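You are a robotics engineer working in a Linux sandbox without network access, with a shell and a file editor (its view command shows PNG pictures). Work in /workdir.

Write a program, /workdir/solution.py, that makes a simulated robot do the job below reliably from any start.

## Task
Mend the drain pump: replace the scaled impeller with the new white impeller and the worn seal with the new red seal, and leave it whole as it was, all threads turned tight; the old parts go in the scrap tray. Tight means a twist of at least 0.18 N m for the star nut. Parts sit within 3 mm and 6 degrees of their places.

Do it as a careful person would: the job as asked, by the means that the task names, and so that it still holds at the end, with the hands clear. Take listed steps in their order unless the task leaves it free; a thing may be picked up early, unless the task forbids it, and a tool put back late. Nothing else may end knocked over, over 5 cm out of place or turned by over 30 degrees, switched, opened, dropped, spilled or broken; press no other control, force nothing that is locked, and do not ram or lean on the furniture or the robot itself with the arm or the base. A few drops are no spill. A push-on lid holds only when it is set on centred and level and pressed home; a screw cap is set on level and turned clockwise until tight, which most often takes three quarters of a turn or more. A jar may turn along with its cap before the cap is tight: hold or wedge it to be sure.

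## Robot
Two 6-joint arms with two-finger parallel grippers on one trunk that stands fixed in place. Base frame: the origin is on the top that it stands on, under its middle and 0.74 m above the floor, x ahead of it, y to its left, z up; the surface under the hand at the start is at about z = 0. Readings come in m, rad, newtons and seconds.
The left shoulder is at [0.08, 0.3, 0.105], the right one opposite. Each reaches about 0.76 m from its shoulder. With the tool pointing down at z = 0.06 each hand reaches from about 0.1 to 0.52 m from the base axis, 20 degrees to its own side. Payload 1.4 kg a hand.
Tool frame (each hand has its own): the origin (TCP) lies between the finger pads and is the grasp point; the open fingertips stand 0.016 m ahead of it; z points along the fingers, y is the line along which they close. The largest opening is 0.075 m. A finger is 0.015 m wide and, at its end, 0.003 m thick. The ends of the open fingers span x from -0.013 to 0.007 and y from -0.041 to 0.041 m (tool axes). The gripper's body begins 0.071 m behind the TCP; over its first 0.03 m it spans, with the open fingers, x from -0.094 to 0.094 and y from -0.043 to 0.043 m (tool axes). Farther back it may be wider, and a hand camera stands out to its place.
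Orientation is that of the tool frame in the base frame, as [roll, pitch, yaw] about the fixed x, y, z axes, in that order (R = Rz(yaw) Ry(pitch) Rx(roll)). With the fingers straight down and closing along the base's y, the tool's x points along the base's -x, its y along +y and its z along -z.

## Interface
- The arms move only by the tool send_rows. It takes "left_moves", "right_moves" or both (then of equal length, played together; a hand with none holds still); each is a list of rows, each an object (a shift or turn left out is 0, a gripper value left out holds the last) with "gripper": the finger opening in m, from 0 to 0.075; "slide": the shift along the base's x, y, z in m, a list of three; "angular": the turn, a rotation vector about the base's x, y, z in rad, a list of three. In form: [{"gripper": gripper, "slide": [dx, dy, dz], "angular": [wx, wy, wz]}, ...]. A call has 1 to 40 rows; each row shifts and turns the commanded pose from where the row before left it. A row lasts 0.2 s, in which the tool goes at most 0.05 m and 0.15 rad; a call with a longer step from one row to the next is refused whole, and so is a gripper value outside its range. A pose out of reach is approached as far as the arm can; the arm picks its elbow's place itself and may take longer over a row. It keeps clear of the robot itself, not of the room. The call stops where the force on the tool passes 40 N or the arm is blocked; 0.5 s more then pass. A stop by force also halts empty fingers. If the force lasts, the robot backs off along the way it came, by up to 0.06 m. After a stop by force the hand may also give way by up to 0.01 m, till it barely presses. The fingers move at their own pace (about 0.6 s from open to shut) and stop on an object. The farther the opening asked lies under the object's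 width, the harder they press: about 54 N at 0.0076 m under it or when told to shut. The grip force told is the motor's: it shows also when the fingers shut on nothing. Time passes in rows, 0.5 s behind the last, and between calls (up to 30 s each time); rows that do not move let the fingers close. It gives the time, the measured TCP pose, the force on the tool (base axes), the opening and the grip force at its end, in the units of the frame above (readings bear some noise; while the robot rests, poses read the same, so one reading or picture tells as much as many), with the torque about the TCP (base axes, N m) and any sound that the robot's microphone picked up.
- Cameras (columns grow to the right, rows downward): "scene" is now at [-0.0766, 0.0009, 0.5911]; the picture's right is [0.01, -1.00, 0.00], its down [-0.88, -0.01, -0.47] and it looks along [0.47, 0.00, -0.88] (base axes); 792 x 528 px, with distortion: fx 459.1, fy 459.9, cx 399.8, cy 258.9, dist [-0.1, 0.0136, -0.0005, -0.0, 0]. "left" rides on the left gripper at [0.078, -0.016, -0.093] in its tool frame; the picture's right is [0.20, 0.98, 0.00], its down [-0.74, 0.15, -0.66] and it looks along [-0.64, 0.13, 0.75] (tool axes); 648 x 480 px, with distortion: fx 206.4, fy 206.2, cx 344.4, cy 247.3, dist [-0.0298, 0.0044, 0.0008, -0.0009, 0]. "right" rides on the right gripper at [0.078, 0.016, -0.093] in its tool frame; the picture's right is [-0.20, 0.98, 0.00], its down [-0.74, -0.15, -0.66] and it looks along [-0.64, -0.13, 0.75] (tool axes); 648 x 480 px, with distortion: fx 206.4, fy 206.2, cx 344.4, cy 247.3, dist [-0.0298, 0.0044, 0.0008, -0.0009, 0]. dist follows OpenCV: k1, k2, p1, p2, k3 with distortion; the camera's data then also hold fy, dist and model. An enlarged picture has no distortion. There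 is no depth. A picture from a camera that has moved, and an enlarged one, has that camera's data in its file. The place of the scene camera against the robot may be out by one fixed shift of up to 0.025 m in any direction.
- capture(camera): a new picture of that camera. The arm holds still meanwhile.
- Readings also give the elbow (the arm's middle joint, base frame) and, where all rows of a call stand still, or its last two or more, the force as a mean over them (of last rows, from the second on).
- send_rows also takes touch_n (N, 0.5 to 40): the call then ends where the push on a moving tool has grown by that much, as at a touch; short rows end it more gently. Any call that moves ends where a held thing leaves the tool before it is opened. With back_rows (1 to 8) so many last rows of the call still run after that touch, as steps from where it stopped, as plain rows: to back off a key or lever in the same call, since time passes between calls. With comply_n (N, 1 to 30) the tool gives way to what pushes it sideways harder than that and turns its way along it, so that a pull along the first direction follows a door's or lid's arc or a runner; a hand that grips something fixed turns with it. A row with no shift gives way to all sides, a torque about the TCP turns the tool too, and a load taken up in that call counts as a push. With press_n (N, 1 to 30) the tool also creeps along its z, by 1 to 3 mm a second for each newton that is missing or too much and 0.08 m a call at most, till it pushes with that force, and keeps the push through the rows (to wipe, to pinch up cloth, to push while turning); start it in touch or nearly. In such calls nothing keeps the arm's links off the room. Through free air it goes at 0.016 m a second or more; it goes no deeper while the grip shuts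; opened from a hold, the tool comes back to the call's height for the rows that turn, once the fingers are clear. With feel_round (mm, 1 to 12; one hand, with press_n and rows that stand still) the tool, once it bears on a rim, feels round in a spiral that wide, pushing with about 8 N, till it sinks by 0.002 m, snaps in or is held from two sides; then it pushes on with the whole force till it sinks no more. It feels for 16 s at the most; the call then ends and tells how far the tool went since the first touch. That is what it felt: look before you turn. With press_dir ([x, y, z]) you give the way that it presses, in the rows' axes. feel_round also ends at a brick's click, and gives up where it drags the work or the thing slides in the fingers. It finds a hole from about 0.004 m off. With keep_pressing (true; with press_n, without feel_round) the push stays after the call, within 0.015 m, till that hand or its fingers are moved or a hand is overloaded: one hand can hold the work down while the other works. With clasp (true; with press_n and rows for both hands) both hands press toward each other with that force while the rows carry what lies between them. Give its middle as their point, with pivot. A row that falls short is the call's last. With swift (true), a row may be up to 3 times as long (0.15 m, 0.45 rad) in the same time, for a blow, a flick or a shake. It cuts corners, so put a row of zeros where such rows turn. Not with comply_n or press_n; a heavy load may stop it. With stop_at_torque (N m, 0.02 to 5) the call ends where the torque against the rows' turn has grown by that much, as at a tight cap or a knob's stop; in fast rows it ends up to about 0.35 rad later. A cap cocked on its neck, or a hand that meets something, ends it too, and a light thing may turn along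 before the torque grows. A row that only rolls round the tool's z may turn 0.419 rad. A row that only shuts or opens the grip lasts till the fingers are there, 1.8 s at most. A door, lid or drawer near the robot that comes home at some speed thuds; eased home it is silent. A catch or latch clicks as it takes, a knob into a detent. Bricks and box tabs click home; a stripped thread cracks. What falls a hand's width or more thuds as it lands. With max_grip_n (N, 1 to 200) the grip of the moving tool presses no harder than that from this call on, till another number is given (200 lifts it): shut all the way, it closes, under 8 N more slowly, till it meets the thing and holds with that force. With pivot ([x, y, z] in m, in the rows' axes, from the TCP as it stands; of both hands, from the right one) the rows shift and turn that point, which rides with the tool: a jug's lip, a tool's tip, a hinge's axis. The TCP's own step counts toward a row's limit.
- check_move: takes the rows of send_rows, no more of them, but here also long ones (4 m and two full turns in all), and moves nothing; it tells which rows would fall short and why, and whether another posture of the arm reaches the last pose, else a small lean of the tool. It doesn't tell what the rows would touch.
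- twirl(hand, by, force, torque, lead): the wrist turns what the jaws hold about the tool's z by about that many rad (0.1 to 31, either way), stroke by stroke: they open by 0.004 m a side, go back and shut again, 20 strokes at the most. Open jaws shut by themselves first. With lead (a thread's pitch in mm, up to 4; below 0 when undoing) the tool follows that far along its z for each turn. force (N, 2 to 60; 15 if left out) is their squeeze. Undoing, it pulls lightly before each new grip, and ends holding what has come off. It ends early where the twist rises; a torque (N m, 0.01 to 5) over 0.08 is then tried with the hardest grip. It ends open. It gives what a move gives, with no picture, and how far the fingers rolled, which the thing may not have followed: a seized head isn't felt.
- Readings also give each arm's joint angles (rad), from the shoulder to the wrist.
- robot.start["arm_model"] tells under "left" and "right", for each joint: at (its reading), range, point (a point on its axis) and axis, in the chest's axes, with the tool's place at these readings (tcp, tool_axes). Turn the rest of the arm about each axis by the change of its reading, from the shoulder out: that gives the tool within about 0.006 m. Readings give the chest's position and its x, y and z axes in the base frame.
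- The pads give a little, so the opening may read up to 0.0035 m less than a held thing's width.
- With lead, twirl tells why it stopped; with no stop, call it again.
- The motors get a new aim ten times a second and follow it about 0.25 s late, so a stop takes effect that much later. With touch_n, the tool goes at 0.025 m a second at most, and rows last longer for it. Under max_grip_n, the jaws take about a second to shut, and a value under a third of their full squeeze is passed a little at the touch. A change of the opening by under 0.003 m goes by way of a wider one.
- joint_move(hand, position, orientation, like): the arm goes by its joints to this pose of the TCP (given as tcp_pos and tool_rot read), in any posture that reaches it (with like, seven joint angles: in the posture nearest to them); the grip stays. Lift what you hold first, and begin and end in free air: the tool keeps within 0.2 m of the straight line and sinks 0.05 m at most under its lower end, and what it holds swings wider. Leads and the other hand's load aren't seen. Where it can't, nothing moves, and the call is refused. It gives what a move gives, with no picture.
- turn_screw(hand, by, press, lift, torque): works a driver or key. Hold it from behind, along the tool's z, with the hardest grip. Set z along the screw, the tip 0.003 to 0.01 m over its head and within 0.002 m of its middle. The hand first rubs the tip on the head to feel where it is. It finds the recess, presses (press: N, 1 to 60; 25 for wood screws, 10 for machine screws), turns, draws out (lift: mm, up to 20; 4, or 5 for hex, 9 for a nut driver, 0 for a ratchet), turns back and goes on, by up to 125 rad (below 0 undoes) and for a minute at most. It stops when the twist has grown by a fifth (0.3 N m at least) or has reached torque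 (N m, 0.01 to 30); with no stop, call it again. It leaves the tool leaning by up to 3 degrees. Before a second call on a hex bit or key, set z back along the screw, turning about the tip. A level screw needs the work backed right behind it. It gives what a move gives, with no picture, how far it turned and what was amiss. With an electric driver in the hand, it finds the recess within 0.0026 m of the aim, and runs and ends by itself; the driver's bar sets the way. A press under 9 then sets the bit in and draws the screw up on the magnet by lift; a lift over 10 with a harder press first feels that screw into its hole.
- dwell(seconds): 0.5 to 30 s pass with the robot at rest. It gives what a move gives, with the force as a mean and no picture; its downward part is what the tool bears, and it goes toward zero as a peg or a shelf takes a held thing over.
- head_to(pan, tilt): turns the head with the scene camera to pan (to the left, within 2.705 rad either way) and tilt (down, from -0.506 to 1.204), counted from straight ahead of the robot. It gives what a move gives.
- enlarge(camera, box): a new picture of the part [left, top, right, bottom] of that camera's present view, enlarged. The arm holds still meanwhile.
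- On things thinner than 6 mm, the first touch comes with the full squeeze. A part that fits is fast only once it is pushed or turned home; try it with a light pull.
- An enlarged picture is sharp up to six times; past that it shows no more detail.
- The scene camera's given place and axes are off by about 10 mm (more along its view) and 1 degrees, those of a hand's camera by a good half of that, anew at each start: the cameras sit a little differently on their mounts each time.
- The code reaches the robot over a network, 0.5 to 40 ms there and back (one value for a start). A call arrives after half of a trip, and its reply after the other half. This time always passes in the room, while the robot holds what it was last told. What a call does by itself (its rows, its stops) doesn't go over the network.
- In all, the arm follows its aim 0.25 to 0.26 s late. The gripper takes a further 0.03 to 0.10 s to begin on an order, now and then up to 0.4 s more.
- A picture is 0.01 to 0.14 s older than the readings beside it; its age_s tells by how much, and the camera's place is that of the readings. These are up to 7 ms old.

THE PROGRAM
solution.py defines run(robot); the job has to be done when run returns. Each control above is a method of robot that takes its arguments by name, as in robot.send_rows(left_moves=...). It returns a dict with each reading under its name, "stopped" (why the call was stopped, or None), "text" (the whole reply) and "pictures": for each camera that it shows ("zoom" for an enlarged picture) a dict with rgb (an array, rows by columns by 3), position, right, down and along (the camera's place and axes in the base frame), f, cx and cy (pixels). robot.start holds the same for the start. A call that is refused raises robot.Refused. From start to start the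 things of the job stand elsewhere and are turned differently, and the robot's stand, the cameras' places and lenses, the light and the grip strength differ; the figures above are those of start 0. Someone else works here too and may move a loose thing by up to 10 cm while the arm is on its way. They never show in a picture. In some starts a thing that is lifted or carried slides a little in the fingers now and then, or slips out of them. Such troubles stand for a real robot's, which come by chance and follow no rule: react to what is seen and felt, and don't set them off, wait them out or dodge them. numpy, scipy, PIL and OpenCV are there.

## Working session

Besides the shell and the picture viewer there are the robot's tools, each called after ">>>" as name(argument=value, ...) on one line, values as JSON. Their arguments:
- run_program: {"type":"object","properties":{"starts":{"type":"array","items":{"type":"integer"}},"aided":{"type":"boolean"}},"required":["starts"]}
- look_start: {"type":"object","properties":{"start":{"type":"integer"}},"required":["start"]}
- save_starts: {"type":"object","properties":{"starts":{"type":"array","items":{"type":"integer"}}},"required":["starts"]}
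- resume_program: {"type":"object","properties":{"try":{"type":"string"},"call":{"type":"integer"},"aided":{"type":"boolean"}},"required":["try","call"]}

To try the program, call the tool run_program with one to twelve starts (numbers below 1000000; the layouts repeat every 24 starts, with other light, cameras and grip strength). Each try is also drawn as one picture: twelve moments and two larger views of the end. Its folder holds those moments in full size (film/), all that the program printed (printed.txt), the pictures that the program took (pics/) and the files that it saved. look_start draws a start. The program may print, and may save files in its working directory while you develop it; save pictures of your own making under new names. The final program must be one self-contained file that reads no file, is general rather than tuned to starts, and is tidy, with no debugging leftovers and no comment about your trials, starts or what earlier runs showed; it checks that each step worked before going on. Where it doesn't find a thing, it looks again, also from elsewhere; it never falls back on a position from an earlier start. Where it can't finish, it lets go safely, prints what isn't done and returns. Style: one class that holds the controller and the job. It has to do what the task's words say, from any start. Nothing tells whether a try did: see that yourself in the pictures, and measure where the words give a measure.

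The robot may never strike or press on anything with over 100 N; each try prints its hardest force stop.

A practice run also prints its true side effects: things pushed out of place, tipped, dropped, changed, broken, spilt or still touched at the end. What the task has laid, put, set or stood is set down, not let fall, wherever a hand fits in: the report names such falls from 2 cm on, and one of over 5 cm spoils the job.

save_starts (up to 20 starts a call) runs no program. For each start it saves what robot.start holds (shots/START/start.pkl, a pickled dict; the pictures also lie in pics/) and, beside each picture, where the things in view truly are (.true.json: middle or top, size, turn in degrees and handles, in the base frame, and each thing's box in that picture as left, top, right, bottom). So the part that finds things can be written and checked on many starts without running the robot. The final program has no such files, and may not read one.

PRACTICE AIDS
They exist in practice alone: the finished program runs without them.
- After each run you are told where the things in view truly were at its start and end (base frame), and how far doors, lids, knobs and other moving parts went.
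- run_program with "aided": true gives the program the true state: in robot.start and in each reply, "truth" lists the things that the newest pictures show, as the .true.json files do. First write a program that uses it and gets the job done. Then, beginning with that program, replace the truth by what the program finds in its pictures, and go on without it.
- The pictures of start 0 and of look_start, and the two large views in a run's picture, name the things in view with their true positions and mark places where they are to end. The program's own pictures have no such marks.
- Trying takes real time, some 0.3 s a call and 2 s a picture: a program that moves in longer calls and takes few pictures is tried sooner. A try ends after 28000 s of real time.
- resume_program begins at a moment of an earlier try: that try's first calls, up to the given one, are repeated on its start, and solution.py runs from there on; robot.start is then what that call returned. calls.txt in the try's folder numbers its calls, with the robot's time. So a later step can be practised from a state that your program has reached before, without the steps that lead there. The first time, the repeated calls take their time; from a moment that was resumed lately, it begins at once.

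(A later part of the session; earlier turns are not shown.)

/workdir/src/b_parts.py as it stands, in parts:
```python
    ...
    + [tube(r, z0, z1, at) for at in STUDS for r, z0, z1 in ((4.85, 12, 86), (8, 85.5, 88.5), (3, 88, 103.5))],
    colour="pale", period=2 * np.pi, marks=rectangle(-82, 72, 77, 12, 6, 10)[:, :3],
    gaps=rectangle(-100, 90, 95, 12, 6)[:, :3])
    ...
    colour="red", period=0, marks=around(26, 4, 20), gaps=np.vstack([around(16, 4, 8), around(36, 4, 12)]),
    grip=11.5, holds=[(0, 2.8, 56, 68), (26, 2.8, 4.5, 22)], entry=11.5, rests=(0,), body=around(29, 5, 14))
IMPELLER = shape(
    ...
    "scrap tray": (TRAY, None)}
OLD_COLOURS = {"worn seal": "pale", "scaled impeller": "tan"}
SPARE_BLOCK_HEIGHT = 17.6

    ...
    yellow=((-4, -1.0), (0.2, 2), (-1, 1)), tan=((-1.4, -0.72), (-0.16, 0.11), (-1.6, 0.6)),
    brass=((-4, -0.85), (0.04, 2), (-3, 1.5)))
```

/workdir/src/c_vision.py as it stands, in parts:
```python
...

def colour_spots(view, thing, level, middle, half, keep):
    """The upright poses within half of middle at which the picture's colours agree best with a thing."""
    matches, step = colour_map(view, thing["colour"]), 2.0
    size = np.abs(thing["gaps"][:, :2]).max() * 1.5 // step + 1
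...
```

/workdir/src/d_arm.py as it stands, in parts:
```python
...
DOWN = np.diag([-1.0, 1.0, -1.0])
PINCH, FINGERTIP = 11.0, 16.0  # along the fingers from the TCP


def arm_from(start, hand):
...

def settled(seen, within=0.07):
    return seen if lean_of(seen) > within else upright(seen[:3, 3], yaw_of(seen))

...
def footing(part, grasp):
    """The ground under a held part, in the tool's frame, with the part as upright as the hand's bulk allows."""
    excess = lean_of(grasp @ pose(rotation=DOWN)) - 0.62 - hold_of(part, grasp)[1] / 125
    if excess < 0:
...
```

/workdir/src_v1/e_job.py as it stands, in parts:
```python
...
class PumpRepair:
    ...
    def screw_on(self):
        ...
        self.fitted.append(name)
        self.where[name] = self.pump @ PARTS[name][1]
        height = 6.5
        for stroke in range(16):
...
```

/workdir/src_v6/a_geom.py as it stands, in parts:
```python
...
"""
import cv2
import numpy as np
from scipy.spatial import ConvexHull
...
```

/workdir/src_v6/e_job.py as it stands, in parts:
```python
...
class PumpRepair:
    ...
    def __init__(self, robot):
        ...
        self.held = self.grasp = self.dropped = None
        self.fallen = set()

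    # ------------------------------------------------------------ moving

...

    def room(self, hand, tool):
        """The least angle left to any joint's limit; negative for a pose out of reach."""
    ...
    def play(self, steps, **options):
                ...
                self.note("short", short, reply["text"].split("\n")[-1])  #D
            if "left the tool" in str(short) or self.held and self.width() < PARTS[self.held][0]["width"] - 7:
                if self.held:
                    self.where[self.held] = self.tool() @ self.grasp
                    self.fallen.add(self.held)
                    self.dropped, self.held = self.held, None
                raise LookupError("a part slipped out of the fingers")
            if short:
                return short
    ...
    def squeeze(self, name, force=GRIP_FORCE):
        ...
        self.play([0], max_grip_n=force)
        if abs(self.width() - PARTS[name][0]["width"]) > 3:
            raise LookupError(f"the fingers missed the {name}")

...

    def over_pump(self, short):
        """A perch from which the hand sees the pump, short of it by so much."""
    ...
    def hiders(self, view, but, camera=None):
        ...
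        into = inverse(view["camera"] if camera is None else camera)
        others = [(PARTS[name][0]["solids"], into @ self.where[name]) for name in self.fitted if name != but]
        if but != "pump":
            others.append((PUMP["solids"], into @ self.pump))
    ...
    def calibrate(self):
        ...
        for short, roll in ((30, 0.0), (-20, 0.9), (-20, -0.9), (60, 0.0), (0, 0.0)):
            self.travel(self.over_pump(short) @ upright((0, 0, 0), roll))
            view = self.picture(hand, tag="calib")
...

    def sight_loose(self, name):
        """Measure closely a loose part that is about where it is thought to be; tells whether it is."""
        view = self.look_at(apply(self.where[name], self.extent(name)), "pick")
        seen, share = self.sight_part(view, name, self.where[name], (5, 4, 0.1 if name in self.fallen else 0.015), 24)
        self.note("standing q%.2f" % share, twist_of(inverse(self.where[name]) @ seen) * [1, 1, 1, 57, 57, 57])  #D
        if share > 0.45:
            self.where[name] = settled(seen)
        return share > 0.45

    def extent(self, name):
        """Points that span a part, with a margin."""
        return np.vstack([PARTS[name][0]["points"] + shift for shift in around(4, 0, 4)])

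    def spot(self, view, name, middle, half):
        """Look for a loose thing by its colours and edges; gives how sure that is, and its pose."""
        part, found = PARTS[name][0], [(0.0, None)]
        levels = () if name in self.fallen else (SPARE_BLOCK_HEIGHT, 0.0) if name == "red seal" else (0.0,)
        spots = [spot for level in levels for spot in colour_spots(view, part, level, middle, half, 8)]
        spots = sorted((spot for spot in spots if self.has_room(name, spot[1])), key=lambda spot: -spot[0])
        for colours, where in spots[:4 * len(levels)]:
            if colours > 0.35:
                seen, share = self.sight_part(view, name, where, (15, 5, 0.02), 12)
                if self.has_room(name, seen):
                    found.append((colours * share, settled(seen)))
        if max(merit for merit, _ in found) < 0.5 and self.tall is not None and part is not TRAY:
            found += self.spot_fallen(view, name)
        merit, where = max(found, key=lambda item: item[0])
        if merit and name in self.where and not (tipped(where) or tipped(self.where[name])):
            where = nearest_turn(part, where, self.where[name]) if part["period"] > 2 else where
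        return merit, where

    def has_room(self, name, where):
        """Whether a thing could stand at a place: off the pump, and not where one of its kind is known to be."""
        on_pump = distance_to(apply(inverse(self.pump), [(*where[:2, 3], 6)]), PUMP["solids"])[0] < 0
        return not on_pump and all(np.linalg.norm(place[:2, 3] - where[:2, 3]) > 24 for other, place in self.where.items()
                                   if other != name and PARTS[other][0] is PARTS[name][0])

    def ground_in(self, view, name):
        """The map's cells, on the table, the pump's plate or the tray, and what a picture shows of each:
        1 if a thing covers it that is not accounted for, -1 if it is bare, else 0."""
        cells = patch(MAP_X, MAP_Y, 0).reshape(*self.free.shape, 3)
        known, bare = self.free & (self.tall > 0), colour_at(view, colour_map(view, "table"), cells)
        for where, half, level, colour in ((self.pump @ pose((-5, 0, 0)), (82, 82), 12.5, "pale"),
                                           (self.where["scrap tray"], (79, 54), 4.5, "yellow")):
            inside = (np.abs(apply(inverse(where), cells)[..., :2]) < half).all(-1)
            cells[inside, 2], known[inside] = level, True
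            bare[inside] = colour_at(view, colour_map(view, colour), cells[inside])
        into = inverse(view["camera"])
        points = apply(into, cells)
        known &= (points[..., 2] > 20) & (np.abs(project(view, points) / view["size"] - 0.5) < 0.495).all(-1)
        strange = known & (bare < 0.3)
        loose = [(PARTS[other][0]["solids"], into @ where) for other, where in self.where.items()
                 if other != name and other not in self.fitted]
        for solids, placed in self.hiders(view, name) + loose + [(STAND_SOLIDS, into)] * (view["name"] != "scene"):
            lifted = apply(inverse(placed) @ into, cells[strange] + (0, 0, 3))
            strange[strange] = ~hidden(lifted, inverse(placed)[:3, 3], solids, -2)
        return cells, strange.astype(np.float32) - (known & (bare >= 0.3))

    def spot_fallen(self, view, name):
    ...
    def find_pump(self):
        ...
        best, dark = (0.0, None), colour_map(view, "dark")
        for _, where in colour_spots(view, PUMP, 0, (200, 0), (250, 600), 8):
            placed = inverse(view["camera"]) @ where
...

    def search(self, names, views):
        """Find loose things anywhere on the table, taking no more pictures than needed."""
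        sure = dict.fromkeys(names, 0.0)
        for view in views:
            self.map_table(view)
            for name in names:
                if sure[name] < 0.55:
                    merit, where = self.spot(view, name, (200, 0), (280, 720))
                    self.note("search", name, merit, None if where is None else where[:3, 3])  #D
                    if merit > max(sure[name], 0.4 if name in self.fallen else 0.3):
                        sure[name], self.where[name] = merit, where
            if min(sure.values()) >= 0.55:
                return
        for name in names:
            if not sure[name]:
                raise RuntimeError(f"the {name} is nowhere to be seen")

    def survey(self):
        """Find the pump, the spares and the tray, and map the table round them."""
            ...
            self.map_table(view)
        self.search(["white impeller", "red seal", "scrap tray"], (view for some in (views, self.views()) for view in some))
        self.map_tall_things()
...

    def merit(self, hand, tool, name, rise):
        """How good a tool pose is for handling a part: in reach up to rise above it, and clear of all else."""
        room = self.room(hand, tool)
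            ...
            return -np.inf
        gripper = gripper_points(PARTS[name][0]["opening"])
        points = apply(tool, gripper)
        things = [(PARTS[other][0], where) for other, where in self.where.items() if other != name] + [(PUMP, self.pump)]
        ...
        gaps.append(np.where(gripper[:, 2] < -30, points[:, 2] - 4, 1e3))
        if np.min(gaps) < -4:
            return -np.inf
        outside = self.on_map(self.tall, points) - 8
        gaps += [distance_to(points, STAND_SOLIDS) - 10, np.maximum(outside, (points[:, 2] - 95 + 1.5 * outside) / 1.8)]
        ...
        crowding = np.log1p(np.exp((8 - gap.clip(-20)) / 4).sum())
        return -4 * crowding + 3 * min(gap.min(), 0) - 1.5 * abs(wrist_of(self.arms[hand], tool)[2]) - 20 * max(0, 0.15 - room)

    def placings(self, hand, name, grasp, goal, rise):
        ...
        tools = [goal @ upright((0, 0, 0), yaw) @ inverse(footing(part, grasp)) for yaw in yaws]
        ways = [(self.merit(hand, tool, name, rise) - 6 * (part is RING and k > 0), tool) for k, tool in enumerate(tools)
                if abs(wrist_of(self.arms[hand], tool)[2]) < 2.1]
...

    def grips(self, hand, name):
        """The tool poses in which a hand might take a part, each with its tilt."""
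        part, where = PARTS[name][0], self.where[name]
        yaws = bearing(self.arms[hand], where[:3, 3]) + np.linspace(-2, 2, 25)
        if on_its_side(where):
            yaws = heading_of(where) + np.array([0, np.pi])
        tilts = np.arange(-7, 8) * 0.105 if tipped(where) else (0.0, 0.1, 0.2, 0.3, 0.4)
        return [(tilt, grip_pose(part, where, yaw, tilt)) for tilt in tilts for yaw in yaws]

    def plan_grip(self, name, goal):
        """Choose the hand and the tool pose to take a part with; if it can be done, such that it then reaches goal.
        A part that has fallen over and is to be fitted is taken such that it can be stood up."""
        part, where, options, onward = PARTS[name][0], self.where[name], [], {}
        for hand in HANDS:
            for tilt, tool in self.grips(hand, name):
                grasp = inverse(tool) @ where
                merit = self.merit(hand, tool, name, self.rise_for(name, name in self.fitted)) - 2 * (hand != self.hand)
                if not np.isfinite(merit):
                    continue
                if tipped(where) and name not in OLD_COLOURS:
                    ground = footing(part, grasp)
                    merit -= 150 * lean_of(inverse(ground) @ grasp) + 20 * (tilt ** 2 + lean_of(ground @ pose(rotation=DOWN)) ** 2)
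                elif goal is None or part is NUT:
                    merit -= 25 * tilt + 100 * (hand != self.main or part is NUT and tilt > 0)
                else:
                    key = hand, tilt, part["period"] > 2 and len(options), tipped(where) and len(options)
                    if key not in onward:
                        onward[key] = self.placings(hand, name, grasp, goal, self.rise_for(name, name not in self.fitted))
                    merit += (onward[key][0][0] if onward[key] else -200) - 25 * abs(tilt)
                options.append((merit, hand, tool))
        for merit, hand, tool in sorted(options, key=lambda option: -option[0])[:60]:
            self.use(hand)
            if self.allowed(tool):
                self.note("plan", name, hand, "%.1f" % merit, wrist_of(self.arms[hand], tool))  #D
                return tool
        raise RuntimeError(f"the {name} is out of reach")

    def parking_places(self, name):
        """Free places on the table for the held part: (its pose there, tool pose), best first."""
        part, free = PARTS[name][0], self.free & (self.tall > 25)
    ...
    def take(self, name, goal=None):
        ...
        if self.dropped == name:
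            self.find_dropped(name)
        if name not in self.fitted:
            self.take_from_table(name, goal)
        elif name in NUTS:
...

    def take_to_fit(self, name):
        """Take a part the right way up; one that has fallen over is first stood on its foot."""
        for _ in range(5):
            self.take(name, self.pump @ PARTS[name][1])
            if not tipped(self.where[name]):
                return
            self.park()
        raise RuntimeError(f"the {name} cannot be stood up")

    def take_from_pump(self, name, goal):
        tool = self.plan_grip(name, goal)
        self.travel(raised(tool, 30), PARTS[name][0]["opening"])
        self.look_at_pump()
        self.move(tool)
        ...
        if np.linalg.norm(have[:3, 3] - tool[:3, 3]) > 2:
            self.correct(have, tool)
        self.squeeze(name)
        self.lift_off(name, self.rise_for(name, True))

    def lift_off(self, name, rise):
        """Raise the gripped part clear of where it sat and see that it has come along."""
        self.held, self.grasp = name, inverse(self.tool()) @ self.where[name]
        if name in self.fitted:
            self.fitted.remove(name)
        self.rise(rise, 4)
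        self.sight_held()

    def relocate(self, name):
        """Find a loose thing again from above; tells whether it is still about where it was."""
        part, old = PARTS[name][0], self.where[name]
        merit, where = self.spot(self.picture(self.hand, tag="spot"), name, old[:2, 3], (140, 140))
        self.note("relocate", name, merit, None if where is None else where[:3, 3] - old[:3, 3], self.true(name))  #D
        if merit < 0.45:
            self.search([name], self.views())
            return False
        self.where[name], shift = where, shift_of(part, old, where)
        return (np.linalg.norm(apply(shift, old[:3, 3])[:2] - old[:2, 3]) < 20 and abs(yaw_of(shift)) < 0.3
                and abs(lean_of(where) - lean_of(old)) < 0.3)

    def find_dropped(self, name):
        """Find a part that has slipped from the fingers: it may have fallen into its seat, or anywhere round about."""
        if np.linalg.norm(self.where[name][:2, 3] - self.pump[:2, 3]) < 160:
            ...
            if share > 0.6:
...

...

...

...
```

```bash
cd /workdir; cat > /tmp/e2.py <<'E'
exec(open('/workdir/dev/ed.py').read())
sub(D,'''def settled(seen, within=0.07):
    return seen if lean_of(seen) > within else''','''def settled(seen, within=0.15):
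    return seen if lean_of(seen) > within else''')
sub(B,'(26, 2.8, 4.5, 22)','(26, 2.8, 5, 22)')
sub(B,'''OLD_COLOURS = {"worn seal": "pale", "scaled impeller": "tan"}
''','''SCRAP = {"worn seal": "pale", "scaled impeller": "tan"}
COLOUR_OF = {name: part["colour"] for name, (part, _) in PARTS.items()} | SCRAP
''')
sub(B,'''    colour="pale", period=2 * np.pi, marks''','''    period=2 * np.pi, marks''')
sub(C,'def colour_spots(view, thing, level,','def colour_spots(view, thing, colour, level,')
sub(C,'colour_map(view, thing["colour"]), 2.0','colour_map(view, colour), 2.0')
sub(J,'colour_spots(view, PUMP, 0,','colour_spots(view, PUMP, "pale", 0,')
sub(J,'''        self.fallen = set()
''','''        self.fallen = set()
        self.tried = []
''')
sub(J,'''            if "left the tool" in str(short) or self.held and self.width() < PARTS[self.held][0]["width"] - 7:
                if self.held:
                    self.where[self.held] = self.tool() @ self.grasp
                    self.fallen.add(self.held)
                    self.dropped, self.held = self.held, None
                raise LookupError("a part slipped out of the fingers")
''','''            if self.held and ("left the tool" in str(short) or self.width() < max(self.hold()[WIDTH] - 7, 2)):
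                self.where[self.held] = self.tool() @ self.grasp
                self.lose(self.held, "has slipped out of the fingers")
            if "left the tool" in str(short):
                raise LookupError("the fingers have slipped off")
''')
sub(J,'''    def room(self, hand''','''    def hold(self):
        return hold_of(PARTS[self.held][0], self.grasp)

    def lose(self, name, how):
        """Break off the step, with a part no longer where it was thought to be."""
        self.fitted = [other for other in self.fitted if other != name]
        self.dropped, self.held = name, None
        raise LookupError(f"the {name} {how}")

    def room(self, hand''')
sub(D,'''PINCH, FINGERTIP = 11.0, 16.0  # along the fingers from the TCP
''','''PINCH, FINGERTIP = 11.0, 16.0  # along the fingers from the TCP
HEIGHT, WIDTH, OPENING = 1, 2, 3  # in a hold
''')
sub(D,'hold_of(part, grasp)[1] / 125','hold_of(part, grasp)[HEIGHT] / 125')
sub(J,'''        if abs(self.width() - PARTS[name][0]["width"]) > 3:
''','''        if abs(self.width() - hold_of(PARTS[name][0], inverse(self.tool()) @ self.where[name])[WIDTH]) > 3:
''')
method('over_pump','''
    def over(self, place, short, farthest=np.inf):
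        """A perch from which the hand sees a place, short of it by so much."""
        arm, side = self.arms[self.hand], 1 if self.hand == "left" else -1
        reach = np.linalg.norm(place[:2] - arm["points"][0, :2])
        return self.perch(self.hand, side * bearing(arm, place), np.clip(reach - short, 170, farthest), 0.15)
''')
sub(J,'self.over_pump(short)','self.over(self.pump[:3, 3], short)')
sub(J,'''        others = [(PARTS[name][0]["solids"], into @ self.where[name]) for name in self.fitted if name != but]
''','''        names = self.fitted + ["scrap tray"] * (but in self.fallen)
        others = [(PARTS[name][0]["solids"], into @ self.where[name]) for name in names if name != but]
''')
method('sight_loose','''
    def sight_loose(self, name):
        """Measure closely a loose part that is about where it is thought to be; tells whether it is."""
        view = self.look_at(apply(self.where[name], self.extent(name)), "pick")
        spread, enough = ((6, 6, 0.1), 0.5) if name in self.fallen else ((5, 4, 0.015), 0.45)
        seen, share = self.sight_part(view, name, self.where[name], spread, 24)
        self.note("standing q%.2f" % share, twist_of(inverse(self.where[name]) @ seen) * [1, 1, 1, 57, 57, 57], self.true(name) if name in self.fallen else "")  #D
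        if share > enough:
            self.where[name] = settled(seen)
        return share > enough
''')
method('spot','''
    def spot(self, view, name, middle, half):
        """Look for an upright thing on the table by its colours and edges; gives how sure that is, and its pose."""
        part, found = PARTS[name][0], [(0.0, None)]
        levels = (SPARE_BLOCK_HEIGHT, 0.0) if name == "red seal" else (0.0,)
        spots = [spot for level in levels for spot in colour_spots(view, part, COLOUR_OF[name], level, middle, half, 8)]
        spots = sorted((spot for spot in spots if self.has_room(name, spot[1])), key=lambda spot: -spot[0])
        for colours, where in spots[:4 * len(levels)]:
            if colours > 0.35:
                seen, share = self.sight_part(view, name, where, (15, 5, 0.02), 12)
                if self.has_room(name, seen):
                    found.append((colours * share, settled(seen, np.pi)))
        merit, where = max(found, key=lambda item: item[0])
        if merit and name in self.where and part["period"] > 2:
            where = nearest_turn(part, where, self.where[name])
        return merit, where
''')
method('has_room','''
    def has_room(self, name, where):
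        """Whether a thing could be at a place: neither in the table or the pump, nor where another is known to be."""
        part = PARTS[name][0]
        centre = apply(where, centre_of(part))
        if name in self.fallen:
            points = apply(where, part["points"])
            sunk = np.minimum(points[:, 2], distance_to(apply(inverse(self.pump), points), PUMP["solids"])).min() < -10
            rivals = [other for other in self.where if other in NUTS or other not in self.fitted + ["scrap tray"]]
        else:
            sunk = distance_to(apply(inverse(self.pump), [(*centre[:2], 6)]), PUMP["solids"])[0] < 0
            rivals = [other for other in self.where if PARTS[other][0] is part]
        return not sunk and all(np.linalg.norm(self.where[other][:2, 3] - centre[:2]) > 22 for other in rivals if other != name)
''')
method('ground_in','''
    def ground_in(self, view, name):
        """The map's cells, on the table, the pump's plate or the tray, and which of them a picture shows
        covered by something that is not accounted for."""
        cells = patch(MAP_X, MAP_Y, 0).reshape(*self.free.shape, 3)
        known, bare = self.free & (self.tall > 0), colour_at(view, colour_map(view, "table"), cells)
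        for where, half, level, colour in ((self.pump @ pose((-5, 0, 0)), (82, 82), 12.5, "pale"),
                                           (self.where["scrap tray"], (79, 54), 4.5, "yellow")):
            inside = (np.abs(apply(inverse(where), cells)[..., :2]) < half).all(-1)
            cells[inside, 2], known[inside] = level, True
            bare[inside] = colour_at(view, colour_map(view, colour), cells[inside])
        into = inverse(view["camera"])
        points = apply(into, cells)
        known &= (points[..., 2] > 20) & (np.abs(project(view, points) / view["size"] - 0.5) < 0.495).all(-1)
        strange = known & (bare < 0.3)
        loose = [(PARTS[other][0]["solids"], into @ where) for other, where in self.where.items() if other != name]
        for solids, placed in self.hiders(view, name) + loose + [(STAND_SOLIDS, into)]:
            lifted = apply(inverse(placed) @ into, cells[strange] + (0, 0, 3))
            strange[strange] = ~hidden(lifted, inverse(placed)[:3, 3], solids, -2)
        return cells, strange
''')
method('spot_fallen','''
    def suspects(self, view, name):
        """Where a picture shows something that may be a lost part, the likeliest first."""
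        cells, strange = self.ground_in(view, name)
        own = strange * (0.25 + colour_at(view, colour_map(view, COLOUR_OF[name]), cells))
        size = (10 if name in NUTS else 19) / CELL
        density = cv2.GaussianBlur(own.astype(np.float32), (0, 0), size) * (3 if PARTS[name][0] is SEAL else 1)
        peaks = (density == cv2.dilate(density, np.ones((9, 9)))) & (density > 0.06)
        places, toward = cells[peaks], view["camera"][:3, 3] - cells[peaks]
        away = np.linalg.norm(places[:, :2] - self.where[name][:2, 3], axis=1)
        order = np.argsort(away / 120 - np.log(np.minimum(density[peaks], 0.5)))
        self.dens = density[peaks][order]  #D
        return list((places + toward * 14 / toward[:, 2:])[order])

    def inspect(self, name, place):
        """Look closely, from two sides, for a part that lies anyhow near a place; gives how sure that is, and its pose."""
        part, views, found = PARTS[name][0], [], [(0.0, None)]
        half = 24 if part is NUT else 40
        self.use(min(HANDS, key=lambda hand: np.linalg.norm(self.arms[hand]["points"][0] - place) - 100 * (hand == self.hand)))
        for roll in (-0.8, 0.8):
            self.travel(self.over(place, 10, 260) @ upright((0, 0, 0), roll), 75)
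            views.append(self.look_at(place + around(half + np.abs(part["points"][:, :2]).max() * 0.7, 0, 8), "fallen"))
        for first, second in (views, views[::-1]):
            for support, guess in any_pose(first, part, COLOUR_OF[name], place, half, 8):
                seen, share = self.sight_part(first, name, guess, (8, 8, 0.2))
                if share > 0.4 and self.has_room(name, seen):
                    seen, again = self.sight_part(second, name, seen, (4, 4, 0.06), 16)
                    collar = np.mean([collar_agreement(view, seen) for view in views]) if part is NUT else 1.0
                    self.note("  way s%.2f q%.2f q%.2f c%.2f lean %.2f" % (support, share, again, collar, lean_of(seen)), apply(seen, centre_of(part))) if again > 0.5 else None  #D
                    found.append(((share * again) ** 0.5 * collar, seen))
        return max(found, key=lambda item: item[0])

    def hunt(self, name):
        """Find a part that may lie anywhere and in any way."""
        self.fallen.add(name)
        last, best, tried = apply(self.where[name], centre_of(PARTS[name][0])), (0.45, None), []
        hints = [last if last[2] < 40 else np.r_[last[:2], 18]]
        hints += [self.pump[:3, 3] + (0, 0, 85)] * int(np.linalg.norm(last[:2] - self.pump[:2, 3]) < 160)
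        for view in (view for some in ([self.picture(self.hand, tag="spot")], self.sweeps()) for view in some):
            for place in self.suspects(view, name)[:3] + hints:
                if all(np.linalg.norm(place - other) > 20 for other in tried):
                    tried.append(place)
                    best = max(best, self.inspect(name, place), key=lambda item: item[0])
                    self.note("inspect", name, place, best[0], self.true(name))  #D
                    if best[0] > 0.62:
                        break
            if best[0] > 0.62:
                break
        if best[1] is None:
            raise RuntimeError(f"the {name} is nowhere to be seen")
        self.where[name] = settled(best[1] @ pose((0, 0, 5.65), DOWN) if "seal" in name and best[1][2, 2] < 0 else best[1])
''')
method('views','''
    def sweeps(self):
        """Pictures of the whole table by the hands' cameras, from one place after another."""
        for hand in (self.hand, *(other for other in HANDS if other != self.hand)):
            for outward, radius in ((-1.0, 220), (-0.6, 330), (-0.1, 200), (0.9, 200), (1.7, 200), (-1.7, 200)):
                self.use(hand)
                self.travel(self.perch(hand, outward, radius), 75)
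                yield self.picture(hand, tag="sweep")
''')
method('search','''
    def search(self, names, views):
        """Find upright things anywhere on the table, taking no more pictures than needed beyond those given."""
        sure = dict.fromkeys(names, 0.0)
        for view in chain(views, self.sweeps()):
            self.map_table(view)
            for name in names:
                if sure[name] < 0.55:
                    merit, where = self.spot(view, name, (200, 0), (280, 720))
                    self.note("search", name, merit, None if where is None else where[:3, 3])  #D
                    if merit > max(sure[name], 0.3):
                        sure[name], self.where[name] = merit, where
            if min(sure.values()) >= 0.55:
                return
        for name in names:
            if not sure[name]:
                raise RuntimeError(f"the {name} is nowhere to be seen")
''')
sub(J,'(view for some in (views, self.views()) for view in some))','views)')
sub(J,'(view for some in ([self.picture(self.hand, tag="spot")], self.sweeps()) for view in some)','chain([self.picture(self.hand, tag="spot")], self.sweeps())')
sub(A,'import cv2\n','from itertools import chain\n\nimport cv2\n')
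sub(J,'''    def merit(self, hand, tool, name, rise):
        """How good a tool pose is for handling a part: in reach up to rise above it, and clear of all else."""''','''    def merit(self, hand, tool, name, grasp, rise):
        """How good a tool pose is for handling a part: in reach up to rise above it, and clear of all else."""''')
sub(J,'''gripper_points(PARTS[name][0]["opening"])
        points''','''gripper_points(hold_of(PARTS[name][0], grasp)[OPENING])
        points''')
sub(J,'''        if np.min(gaps) < -4:
            return -np.inf
''','''        overlap = max(0, -np.min(gaps))
        if overlap > 4:
            return -np.inf
''')
sub(J,'''        return -4 * crowding + 3 * min(gap.min(), 0) - 1.5 * abs(wrist_of(self.arms[hand], tool)[2]) - 20 * max(0, 0.15 - room)
''','''        strain = 1.5 * abs(wrist_of(self.arms[hand], tool)[2]) + 20 * max(0, 0.15 - room)
        return 3 * min(gap.min(), 0) - 4 * crowding - 6 * overlap - strain
''')
sub(J,'self.merit(hand, tool, name, rise) - 6','self.merit(hand, tool, name, grasp, rise) - 6')
method('grips','''
    def grips(self, hand, name):
        """The ways in which a hand might take a part: (what speaks against it, tool pose).
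        A part that has fallen over and is to be fitted is best taken such that it can be stood up."""
        part, where, flip = PARTS[name][0], self.where[name], pose(rotation=DOWN)
        for tilt in () if tipped(where) else (0.0, 0.1, 0.2, 0.3, 0.4):
            for yaw in bearing(self.arms[hand], where[:3, 3]) + np.linspace(-2, 2, 25):
                yield 25 * tilt, usual_grip(part, where, yaw, tilt)
        for k, hold in enumerate(part["holds"]):
            for tool in odd_grips(part, where, hold) if tipped(where) or k and name in self.fallen else ():
                grasp = inverse(tool) @ where
                ground = footing(part, grasp)
                cost = 15 * k + 20 * (lean_of(tool @ flip) ** 2 + lean_of(ground @ flip) ** 2)
                yield cost + 60 * lean_of(inverse(ground) @ grasp) * (name not in SCRAP), tool

    def fit_to_go_on(self, name, grasp):
        """Whether a part that is taken thus need not be set down and taken anew."""
        part = PARTS[name][0]
        return name in SCRAP or not tipped(self.where[name]) and hold_of(part, grasp) is part["holds"][0]
''')
method('plan_grip','''
    def plan_grip(self, name, goal):
        """Choose the hand and the tool pose to take a part with; if it can be done, such that it then reaches goal."""
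        part, where, options, onward = PARTS[name][0], self.where[name], [], {}
        detour = 40 if name in self.fallen else 150
        for hand in HANDS:
            for cost, tool in self.grips(hand, name):
                grasp = inverse(tool) @ where
                merit = self.merit(hand, tool, name, grasp, self.rise_for(name, name in self.fitted))
                if not np.isfinite(merit):
                    continue
                merit -= cost + 2 * (hand != self.hand)
                merit -= sum(12 for old in self.tried if np.abs(twist_of(inverse(old) @ tool) * [1, 1, 1, 40, 40, 40]).max() < 10)
                if not self.fit_to_go_on(name, grasp):
                    merit -= detour
                elif goal is None or part is NUT:
                    merit -= detour * (hand != self.main or part is NUT and cost > 0)
                else:
                    key = hand, *np.round(grasp[:3, 0 if part["period"] > 2 else 2:], 1).flat
                    if key not in onward:
                        onward[key] = self.placings(hand, name, grasp, goal, self.rise_for(name, name not in self.fitted))
                    merit += onward[key][0][0] if onward[key] else -detour
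                options.append((merit, hand, tool))
        for merit, hand, tool in sorted(options, key=lambda option: -option[0])[:60]:
            self.use(hand)
            if self.allowed(tool):
                self.note("plan", name, hand, "%.1f" % merit, wrist_of(self.arms[hand], tool), hold_of(part, inverse(tool) @ where))  #D
                return tool
        raise RuntimeError(f"the {name} is out of reach")
''')
method('take_to_fit','''
    def take_to_fit(self, name):
        """Take a part in the usual way; one that has fallen awkwardly is first stood on its foot in the open."""
        for _ in range(6):
            self.take(name, self.pump @ PARTS[name][1])
            if self.fit_to_go_on(name, self.grasp):
                return
            self.park()
        raise RuntimeError(f"the {name} cannot be stood up")
''')
sub(J,'''        self.travel(raised(tool, 30), PARTS[name][0]["opening"])
        self.look_at_pump()''','''        self.travel(raised(tool, 30), hold_of(PARTS[name][0], inverse(tool) @ self.where[name])[OPENING])
        self.look_at_pump()''')
sub(J,'''        self.squeeze(name)
        self.lift_off(name, self.rise_for(name, True))''','''        self.lift_off(name, self.rise_for(name, True))''')
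sub(J,'''            self.correct(have, tool)
''','''            self.correct(have, tool)
        try:
            self.squeeze(name)
        except LookupError:
            self.lose(name, "was not between the fingers")
''')
sub(J,'''        self.rise(rise, 4)
        self.sight_held()
''','''        self.rise(rise, 4)
        self.sight_held()
        self.tried = []
''')
method('relocate','''
    def relocate(self, name):
        """Find a loose thing again from above; tells whether it is still about where it was."""
        part, old = PARTS[name][0], self.where[name]
        if name in self.fallen:
            found, leeway = self.sight_loose(name), (8, 0.15)
        else:
            merit, where = self.spot(self.picture(self.hand, tag="spot"), name, old[:2, 3], (140, 140))
            self.note("relocate", name, merit, None if where is None else where[:3, 3] - old[:3, 3], self.true(name))  #D
            found, leeway = merit >= 0.45, (20, 0.3)
            self.where[name] = where if found else old
        if not found:
            self.search([name], [self.picture("scene", tag="scene")]) if part is TRAY else self.hunt(name)
        shift, centre = shift_of(part, old, self.where[name]), apply(old, centre_of(part))
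        moved = np.linalg.norm(apply(shift, centre) - centre), np.linalg.norm(turn_of(shift[:3, :3]))
        return found and np.less(moved, leeway).all() and tipped(old) == tipped(self.where[name])
''')
method('find_dropped','''
    def find_dropped(self, name):
        """Find a part that has got lost: it may have fallen into its seat, or anywhere round about."""
        share = 0
        self.fallen.add(name)
        if np.linalg.norm(self.where[name][:2, 3] - self.pump[:2, 3]) < 160:
            self.use(self.main)
            self.travel(self.over(self.pump[:3, 3], 30), 75)
            seen, share = self.sight_fitted(name, self.seat_for(name, self.where[name]))
            self.note("fallen on seat", share, self.off_seat(name, seen), self.true(name))  #D
        if share > 0.6:
            self.where[name] = seen
        else:
            self.hunt(name)
        self.dropped = None
        if self.off_seat(name, self.where[name])[0] < 4 and not tipped(self.where[name]):
            self.fitted.append(name)
            self.fallen.remove(name)
''')
method('take_from_table','''
    def take_loose(self, name, goal):
        part = PARTS[name][0]
        for _ in range(5):
            tool, planned = self.plan_grip(name, goal), self.where[name]
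            self.travel(raised(backed(tool, 30), 40), hold_of(part, inverse(tool) @ planned)[OPENING])
            if self.relocate(name):
                break
        else:
            raise LookupError(f"the {name} does not stay in one place")
        on_part = shift_of(part, planned, self.where[name]) @ tool
        self.tried += [on_part] * (name in self.fallen)
        for height in (30, 0):
            self.move(self.eased(self.hand, backed(on_part, height)))
            if not self.sight_loose(name):
                raise LookupError(f"the {name} is not where it was")
            on_part = shift_of(part, planned, self.where[name]) @ tool
        if np.linalg.norm(on_part[:3, 3] - self.tool()[:3, 3]) > 1.5:
            self.correct(self.tool(), on_part)
        if part is SEAL and planned[2, 3] < 14 and not tipped(planned):
            self.lower(9)
        self.squeeze(name)
        self.lift_off(name, 30)
''')
sub(J,'self.take_from_table(name, goal)','self.take_loose(name, goal)')
sub(J,'''yaw_of(place)) @ inverse(ground) @ self.grasp)
        self.move(raised(self.aim(), self.lag() - 1))
        self.release(part["opening"])''','''yaw_of(place)) @ inverse(ground) @ self.grasp, 0.3)
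        self.move(raised(self.aim(), self.lag() - 1))
        self.release(self.hold()[OPENING])''')
sub(J,'''                    self.rise(40)
                    self.relocate(name)
                return
''','''                    self.rise(40)
                    self.relocate(name)
                elif not tipped(self.where[name]):
                    self.fallen.discard(name)
                return
''')
sub(J,'''        self.release(part["opening"])
        self.fitted.append(name)''','''        self.release(self.hold()[OPENING])
        self.fitted.append(name)''')
sub(J,'''        if share < 0.5 or aside > 2.4 or above > 2 or askew > 0.085:
            self.where[name] = seen if share > 0.5 else self.where[name]
            raise LookupError(f"the {name} does not sit in its seat")
''','''        if share < 0.5 or aside > 2.4 or above > 2 or askew > 0.085:
            self.lose(name, "does not sit in its seat")
''')
sub(J,'''        part, seat = PARTS[name]
        self.take_to_fit(name)
        self.insert(0)''','''        self.take_to_fit(name)
        self.insert(0)''')
sub(J,'''        self.where[name] = self.pump @ seat
        self.rise(30)''','''        self.where[name] = self.pump @ PARTS[name][1]
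        self.rise(30)''')
sub(J,'''            raise LookupError(f"the {name} is not on its stud")''','''            self.lose(name, "is not on its stud")''')
sub(J,'NUT["opening"]','NUT["holds"][0][OPENING]',0)
sub(J,'if name in self.fitted and self.dropped != name:','if name in self.fitted:')
E
python3 /tmp/e2.py; grep -n 'OLD_COLOURS\|self.views\|over_pump\|"opening"' src/*.py; python3 build.py && echo ok
cat > /tmp/t7.py <<'E'
exec(open('/workdir/dev/fset.py').read())
C=pickle.load(open('/workdir/cps/fset.pkl','rb'))
for c in C:
    out=[]
    for k,l,t in [p for p in c['pics'] if p[1]['tag'] in('spot','sweep')][:4]:
        j,v=view_at(l); j.note=lambda *a:None; j.free,j.tall=c['free'],c['tall']; j.fallen={c['name']}
        if not v['fingers']: continue
        S=j.suspects(v,c['name']); T=np.array(t['centre'])*1e3; d=[np.linalg.norm((s-T)[:2]) for s in S]
        r=next((i for i,x in enumerate(d) if x<35),None)
        out.append('%s/%d d%.0f %.2f'%(r,len(S),d[r],j.dens[r]) if r is not None else '-/%d'%len(S))
    if out: print(c['run'][-2:],c['n0'],c['name'],T.round(),t['tilt'],' | '.join(out))
E
python3 /tmp/t7.py
```

```text
src/e_job.py:383:    def held_over_pump(self):
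src/e_job.py:909:            seen = self.held_over_pump()
src/e_job.py:933:                seen = self.held_over_pump()
ok
40 325 white impeller [ 327. -195.   17.] 74 0/9 d7 0.45 | 0/11 d2 0.54 | 0/10 d2 0.51
40 390 white impeller [ 97. -54.  16.] 74 0/3 d13 0.35 | 0/2 d4 0.43 | 0/2 d7 0.37
40 497 red seal [198. -65.   3.] 180 0/17 d2 0.61 | 0/4 d9 0.59
40 564 housing [503. 307.  31.] 0 0/1 d29 1.11 | 0/1 d17 0.92
40 626 clamp ring [217. 527.   9.] 0 0/7 d24 0.42 | 0/7 d29 0.42
40 695 first nut [268. 214.  13.] 90 0/18 d3 0.64 | 0/15 d4 0.69
40 823 second nut [210. 188.  13.] 0 0/8 d5 0.78 | 0/15 d4 0.82
40 934 third nut [101. -84.  13.] 90 0/9 d1 0.64 | 0/24 d6 0.67
49 421 clamp ring [ 407. -419.    9.] 0 0/12 d24 0.43 | 0/10 d29 0.42
52 299 scaled impeller [194.  -1.  17.] 74 0/4 d31 0.08 | 0/3 d6 0.42
58 252 housing [134. 543.  20.] 113 -/8 | -/5 | -/12 | -/13
58 366 white impeller [200.  54.  69.] 65 -/9 | -/10 | -/11 | -/15
59 230 housing [290. 387.  28.] 107 0/3 d30 1.05 | -/7 | -/4 | 0/5 d23 1.05
59 458 red seal [192. -67.  16.] 31 0/10 d20 0.40 | 0/13 d24 0.39 | 0/14 d15 0.58 | -/13
60 65 first nut [ 375. -186.   13.] 180 2/7 d10 0.34 | 0/14 d12 0.28 | 0/7 d10 0.38 | 0/139 d19 0.45
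60 248 third nut [249. 307.  13.] 0 0/15 d5 0.66 | 0/13 d4 0.73
60 318 housing [312. 438.  20.] 107 0/7 d13 0.99 | 0/3 d28 1.11
60 611 red seal [156. 104.  28.] 150 0/11 d14 0.37 | 0/11 d19 0.34 | 0/8 d19 0.42 | -/6
61 72 first nut [ 325. -121.   13.] 90 0/23 d8 0.57 | 0/487 d19 0.82 | 0/500 d16 0.75
61 258 clamp ring [ 267. -234.    9.] 0 0/11 d20 0.39 | 0/8 d31 0.43
61 373 scaled impeller [260.  81.  16.] 74 0/6 d6 0.49 | 0/13 d5 0.43 | 0/16 d8 0.40
62 262 worn seal [222. 439.  24.] 39 0/11 d10 0.65 | 0/18 d14 0.30 | 0/10 d13 0.45
63 65 first nut [ 340. -263.   13.] 90 0/14 d2 0.63 | 0/16 d5 0.69
63 338 white impeller [ 173. -160.   69.] 64 -/6 | -/4 | -/2 | -/6
64 262 worn seal [194.  46.  63.] 36 -/8 | -/9 | -/10 | -/17
65 301 scaled impeller [200. 165.  31.] 0 0/6 d11 0.58 | 0/8 d11 0.59
65 664 third nut [ 344. -507.   13.] 180 4/24 d4 0.41 | 0/6 d15 0.43 | -/20 | -/12
66 58 first nut [235. 398.  13.] 180 0/5 d9 0.32 | 0/10 d6 0.47
66 143 second nut [295. 434.  13.] 0 0/8 d11 0.66 | 0/49 d11 0.74
66 295 worn seal [186. 464.   7.] 0 -/12 | -/9 | -/5 | -/15
67 190 clamp ring [256. 220.  14.] 10 0/13 d14 0.43 | 0/5 d20 0.40
67 384 housing [347. 192.  19.] 107 0/3 d15 0.84 | 0/5 d22 0.69 | 0/4 d25 0.67 | 0/4 d17 0.67
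68 303 worn seal [179. 475.   7.] 0 0/13 d20 0.28 | 0/10 d21 0.18 | -/9 | -/10
69 63 first nut [276.  13.  13.] 0 0/10 d6 0.68 | 0/7 d7 0.77
69 146 second nut [293. 298.  13.] 90 0/16 d5 0.55
```

```bash
cd /workdir; cat > /tmp/t8.py <<'E'
exec(open('/workdir/dev/fset.py').read())
C=pickle.load(open('/workdir/cps/fset.pkl','rb')); ims=[]
for run,n0,i in (('66',295,0),('68',303,0),('62',262,0),('58',252,0),('64',262,1),('66',295,5)):
    c=[c for c in C if (c['run'][-2:],c['n0'])==(run,n0)][0]; k,l,t=c['pics'][i]; j,v=view_at(l); T=np.array(t['centre'])*1e3
    p=project(v,apply(inverse(v['camera']),T)); print(run,l['tag'],p,v['size'],j.where['scrap tray'][:3,3])
    if 'seal' in c['name']:
        ti=(tints(v['rgb'])-v['table']).astype(np.float32); W=pose(T)
        for r in (0,16,22,26,30,36): print('  ',r,np.median(sample(ti,project(v,apply(inverse(v['camera']),T+around(r,2,24)))),0))
    x,y=p.astype(int)+200; im=np.pad(v['rgb'],((200,200),(200,200),(0,0)))[max(y-90,0):y+90,max(x-90,0):x+90].astype(np.uint8)
    if im.size: ims.append(cv2.resize(im,(400,400),interpolation=cv2.INTER_CUBIC))
sheet(ims,3)
E
python3 /tmp/t8.py
```

```text
66 spot [318.93 142.2 ] [648 481] [144.83 498.71   2.45]
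   0 [-1.6   0.37 -0.33]
   16 [-1.52  0.34 -0.46]
   22 [-1.31  0.23 -0.46]
   26 [-1.32  0.25 -0.44]
   30 [-1.38  0.26 -0.53]
   36 [-1.42  0.31 -0.45]
68 spot [333.64 134.35] [648 481] [140.71 501.99  -4.89]
   0 [-1.73  0.4  -0.47]
   16 [-1.58  0.35 -0.42]
   22 [-1.28  0.24 -0.54]
   26 [-0.83  0.08 -0.59]
   30 [-1.22  0.21 -0.46]
   36 [-1.48  0.32 -0.42]
62 spot [300.41 136.28] [648 481] [172.37 508.4   -1.97]
   0 [-1.3   0.24 -0.23]
   16 [-1.23  0.23 -0.31]
   22 [-0.69  0.05 -0.32]
   26 [-0.69  0.05 -0.34]
   30 [-0.91  0.11 -0.32]
   36 [-1.25  0.24 -0.22]
58 spot [339.65 -46.27] [648 481] [206.22 364.22   7.3 ]
64 part [344.42 295.98] [648 481] [276.34 337.44  -0.75]
   0 [-0.83  0.07  0.08]
   16 [-0.59  0.03 -0.3 ]
   22 [-0.66  0.04 -0.41]
   26 [-0.63  0.04 -0.31]
   30 [-0.51  0.01 -0.13]
   36 [-0.51  0.01  0.16]
66 sweep [350.89 117.54] [648 481] [144.83 498.71   2.45]
   0 [-1.52  0.34 -0.11]
   16 [-1.49  0.33 -0.23]
   22 [-1.32  0.25 -0.26]
   26 [-1.38  0.27 -0.22]
   30 [-1.36  0.26 -0.25]
   36 [-1.43  0.31 -0.16]
```

View /workdir/v/a.png

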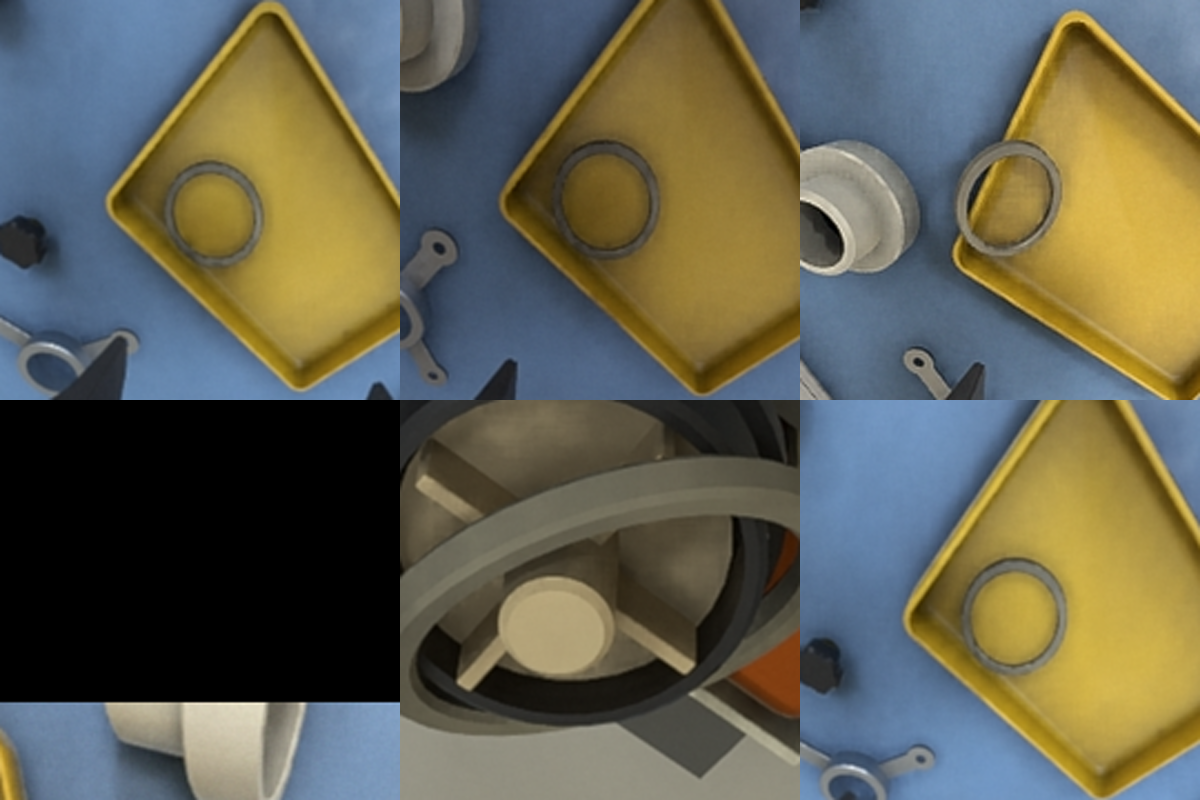

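```bash
cd /workdir; cat > /tmp/e3.py <<'E'
exec(open('/workdir/dev/ed.py').read())
sub(B,'"worn seal": "pale"','"worn seal": "grey"')
sub(B,'''    brass=((-4, -0.85), (0.04, 2), (-3, 1.5)))''','''    brass=((-4, -0.85), (0.04, 2), (-3, 1.5)), grey=((-1.0, -0.2), (-0.1, 0.14), (-0.9, 0.05)))''')
sub(J,'known, bare = self.free & (self.tall > 0), colour_at','known, bare = (self.tall > 0) & (cells[..., 0] > -60), colour_at')
sub(J,'''        own = strange * (0.25 + colour_at(view, colour_map(view, COLOUR_OF[name]), cells))
''','''        own = strange * (0.25 + colour_at(view, colour_map(view, COLOUR_OF[name]), cells))
        own[~self.free & (cells[..., 2] == 0)] *= 0.4
''')
sub(J,'''            for place in self.suspects(view, name)[:3] + hints:
                if all(np.linalg.norm(place - other) > 20 for other in tried):
                    tried.append(place)
                    best = max(best, self.inspect(name, place), key=lambda item: item[0])
                    self.note("inspect", name, place, best[0], self.true(name))  #D
                    if best[0] > 0.62:
                        break
            if best[0] > 0.62:
                break
''','''            self.map_table(view)
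            self.map_tall_things()
            places = [place for place in self.suspects(view, name) if np.linalg.norm(tried - place, axis=1).min() > 20]
            for place in places[:2] + hints:
                if best[0] < 0.62:
                    tried = np.vstack([tried, place])
                    best = max(best, self.inspect(name, place), key=lambda item: item[0])
                    self.note("inspect", name, place, best[0], self.true(name))  #D
            if best[0] >= 0.62:
                break
            hints = []
''')
sub(J,'(0.45, None), []\n        hints','(0.45, None), np.zeros((1, 3))\n        hints')
E
python3 /tmp/e3.py; sed -i 's/j.free,j.tall=c\[.free.\],c\[.tall.\];/j.free=c["free"].copy(); j.map_table(v); j.map_tall_things();/' /tmp/t7.py; python3 /tmp/t7.py
cat > /tmp/t8.py <<'E'
exec(open('/workdir/dev/fset.py').read())
C=pickle.load(open('/workdir/cps/fset.pkl','rb')); ims=[]
for run,n0,i in (('66',295,0),):
    c=[c for c in C if (c['run'][-2:],c['n0'])==(run,n0)][0]; k,l,t=c['pics'][i]; j,v=view_at(l); T=np.array(t['centre'])*1e3
    j.free=c["free"].copy(); j.map_table(v); j.map_tall_things(); j.fallen={c['name']}
    cells,s=j.ground_in(v,c['name']); i,k=int((T[0]-MAP_X[0])/4),int((T[1]-MAP_Y[0])/4)
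    y=colour_at(v,colour_map(v,'yellow'),cells)
    for a in range(i-12,i+12): print(''.join('#' if s[a,b] else '.' if cells[a,b,2]>0 else ' ' for b in range(k-14,k+14)),'  ',''.join(str(int(y[a,b]*9.9)) for b in range(k-14,k+14)))
    print(j.where['scrap tray'],[x for x in l['truth'] if 'tray' in x['name']])
E
python3 /tmp/t8.py
```

```text
40 325 white impeller [ 327. -195.   17.] 74 0/8 d7 0.45 | 0/10 d2 0.54 | 0/9 d2 0.51
40 390 white impeller [ 97. -54.  16.] 74 0/6 d13 0.35 | 0/5 d4 0.43 | 0/5 d7 0.37
40 497 red seal [198. -65.   3.] 180 0/17 d2 0.61 | 0/4 d9 0.59
40 564 housing [503. 307.  31.] 0 0/1 d29 1.11 | 0/1 d17 0.92
40 626 clamp ring [217. 527.   9.] 0 0/24 d24 0.42 | 0/7 d29 0.42
40 695 first nut [268. 214.  13.] 90 0/16 d3 0.64 | 0/17 d1 0.75
40 823 second nut [210. 188.  13.] 0 0/11 d5 0.78 | 0/16 d4 0.82
40 934 third nut [101. -84.  13.] 90 0/11 d1 0.64 | 0/20 d6 0.67
49 421 clamp ring [ 407. -419.    9.] 0 0/12 d24 0.43 | 0/10 d29 0.42
52 299 scaled impeller [194.  -1.  17.] 74 0/7 d31 0.08 | 0/4 d6 0.42
58 252 housing [134. 543.  20.] 113 -/10 | -/6 | -/14 | -/14
58 366 white impeller [200.  54.  69.] 65 -/11 | -/12 | -/19 | -/12
59 230 housing [290. 387.  28.] 107 0/18 d30 1.05 | -/9 | -/8 | 0/7 d23 1.05
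59 458 red seal [192. -67.  16.] 31 0/13 d20 0.40 | 0/13 d24 0.39 | 0/12 d15 0.58 | -/13
60 65 first nut [ 375. -186.   13.] 180 5/15 d10 0.36 | 0/23 d10 0.29 | 0/13 d10 0.39 | 0/140 d19 0.46
60 248 third nut [249. 307.  13.] 0 0/18 d5 0.66 | 0/13 d4 0.73
60 318 housing [312. 438.  20.] 107 0/12 d13 0.99 | 0/5 d28 1.11
60 611 red seal [156. 104.  28.] 150 0/13 d14 0.37 | 0/11 d19 0.34 | 0/10 d19 0.42 | -/7
61 72 first nut [ 325. -121.   13.] 90 0/19 d8 0.57 | 0/490 d19 0.82 | 0/503 d16 0.75
61 258 clamp ring [ 267. -234.    9.] 0 0/11 d20 0.39 | 0/8 d31 0.43
61 373 scaled impeller [260.  81.  16.] 74 0/6 d6 0.49 | 0/15 d5 0.43 | 0/34 d8 0.40
62 262 worn seal [222. 439.  24.] 39 0/10 d7 0.84 | 0/19 d11 0.49 | 0/9 d17 0.76
63 65 first nut [ 340. -263.   13.] 90 1/15 d2 0.63 | 0/14 d5 0.69
63 338 white impeller [ 173. -160.   69.] 64 -/8 | -/7 | -/2 | -/8
64 262 worn seal [194.  46.  63.] 36 -/12 | -/15 | -/16 | -/14
65 301 scaled impeller [200. 165.  31.] 0 0/6 d11 0.58 | 0/8 d11 0.59
65 664 third nut [ 344. -507.   13.] 180 4/34 d5 0.41 | 0/7 d15 0.43 | -/17 | -/35
66 58 first nut [235. 398.  13.] 180 0/8 d9 0.32 | 0/13 d6 0.47
66 143 second nut [295. 434.  13.] 0 0/9 d11 0.66 | 0/48 d11 0.74
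66 295 worn seal [186. 464.   7.] 0 -/13 | -/14 | -/13 | -/14
67 190 clamp ring [256. 220.  14.] 10 0/13 d14 0.43 | 0/5 d20 0.40
67 384 housing [347. 192.  19.] 107 0/5 d15 0.84 | 0/5 d22 0.69 | 0/4 d25 0.67 | 0/4 d17 0.67
68 303 worn seal [179. 475.   7.] 0 0/10 d6 0.52 | 0/9 d11 0.50 | -/9 | -/14
69 63 first nut [276.  13.  13.] 0 0/10 d6 0.68 | 0/10 d7 0.77
69 146 second nut [293. 298.  13.] 90 0/18 d5 0.55
 ...........................    9925999999999999999999999999
  ..........................    9958999999999999999999999999
  ..........................    9999999999999999999999999999
  ..........................    0999999999999999999999999999
   .........................    0999999999999999999999999999
   .........................    0299999999999994101699999999
   .........................    0099999999999000000003999999
    ........................    0099999999980008999900199999
    ........................    0009999999900599999992059999
     .......................    0009999999203999999999009999
     .......................    0009999999009999999999601999
     .......................    0000999997009999999999900999
   #  ......................    0000999997009999999999900999
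      ......................    0000499998019999999999900999
       .....................    0000099999009999999999400999
       .....................    0000089999009999999999007999
       ..................       0000009999900999999993007999
     #  ..............          0000009799930079999900003999
        ............            0000006599993000230000089999
        .........               0000000919999900000009969999
         .....                  0000000906999780039998999999
         ...                    0000000060999489994999999950
                         ##     0000000090499999999999993000
                       ##       0000000070005699999994000000
[[ -0.35  -0.94   0.   144.83]
 [  0.94  -0.35   0.   498.71]
 [  0.     0.     1.     2.45]
 [  0.     0.     0.     1.  ]] [{'name': 'scrap tray', 'centre': [0.149, 0.489, 0.015], 'size': [0.17, 0.12, 0.03], 'yaw': -69.0, 'tilt': 0, 'foot_top_z': [0.0, 0.03]}]
```

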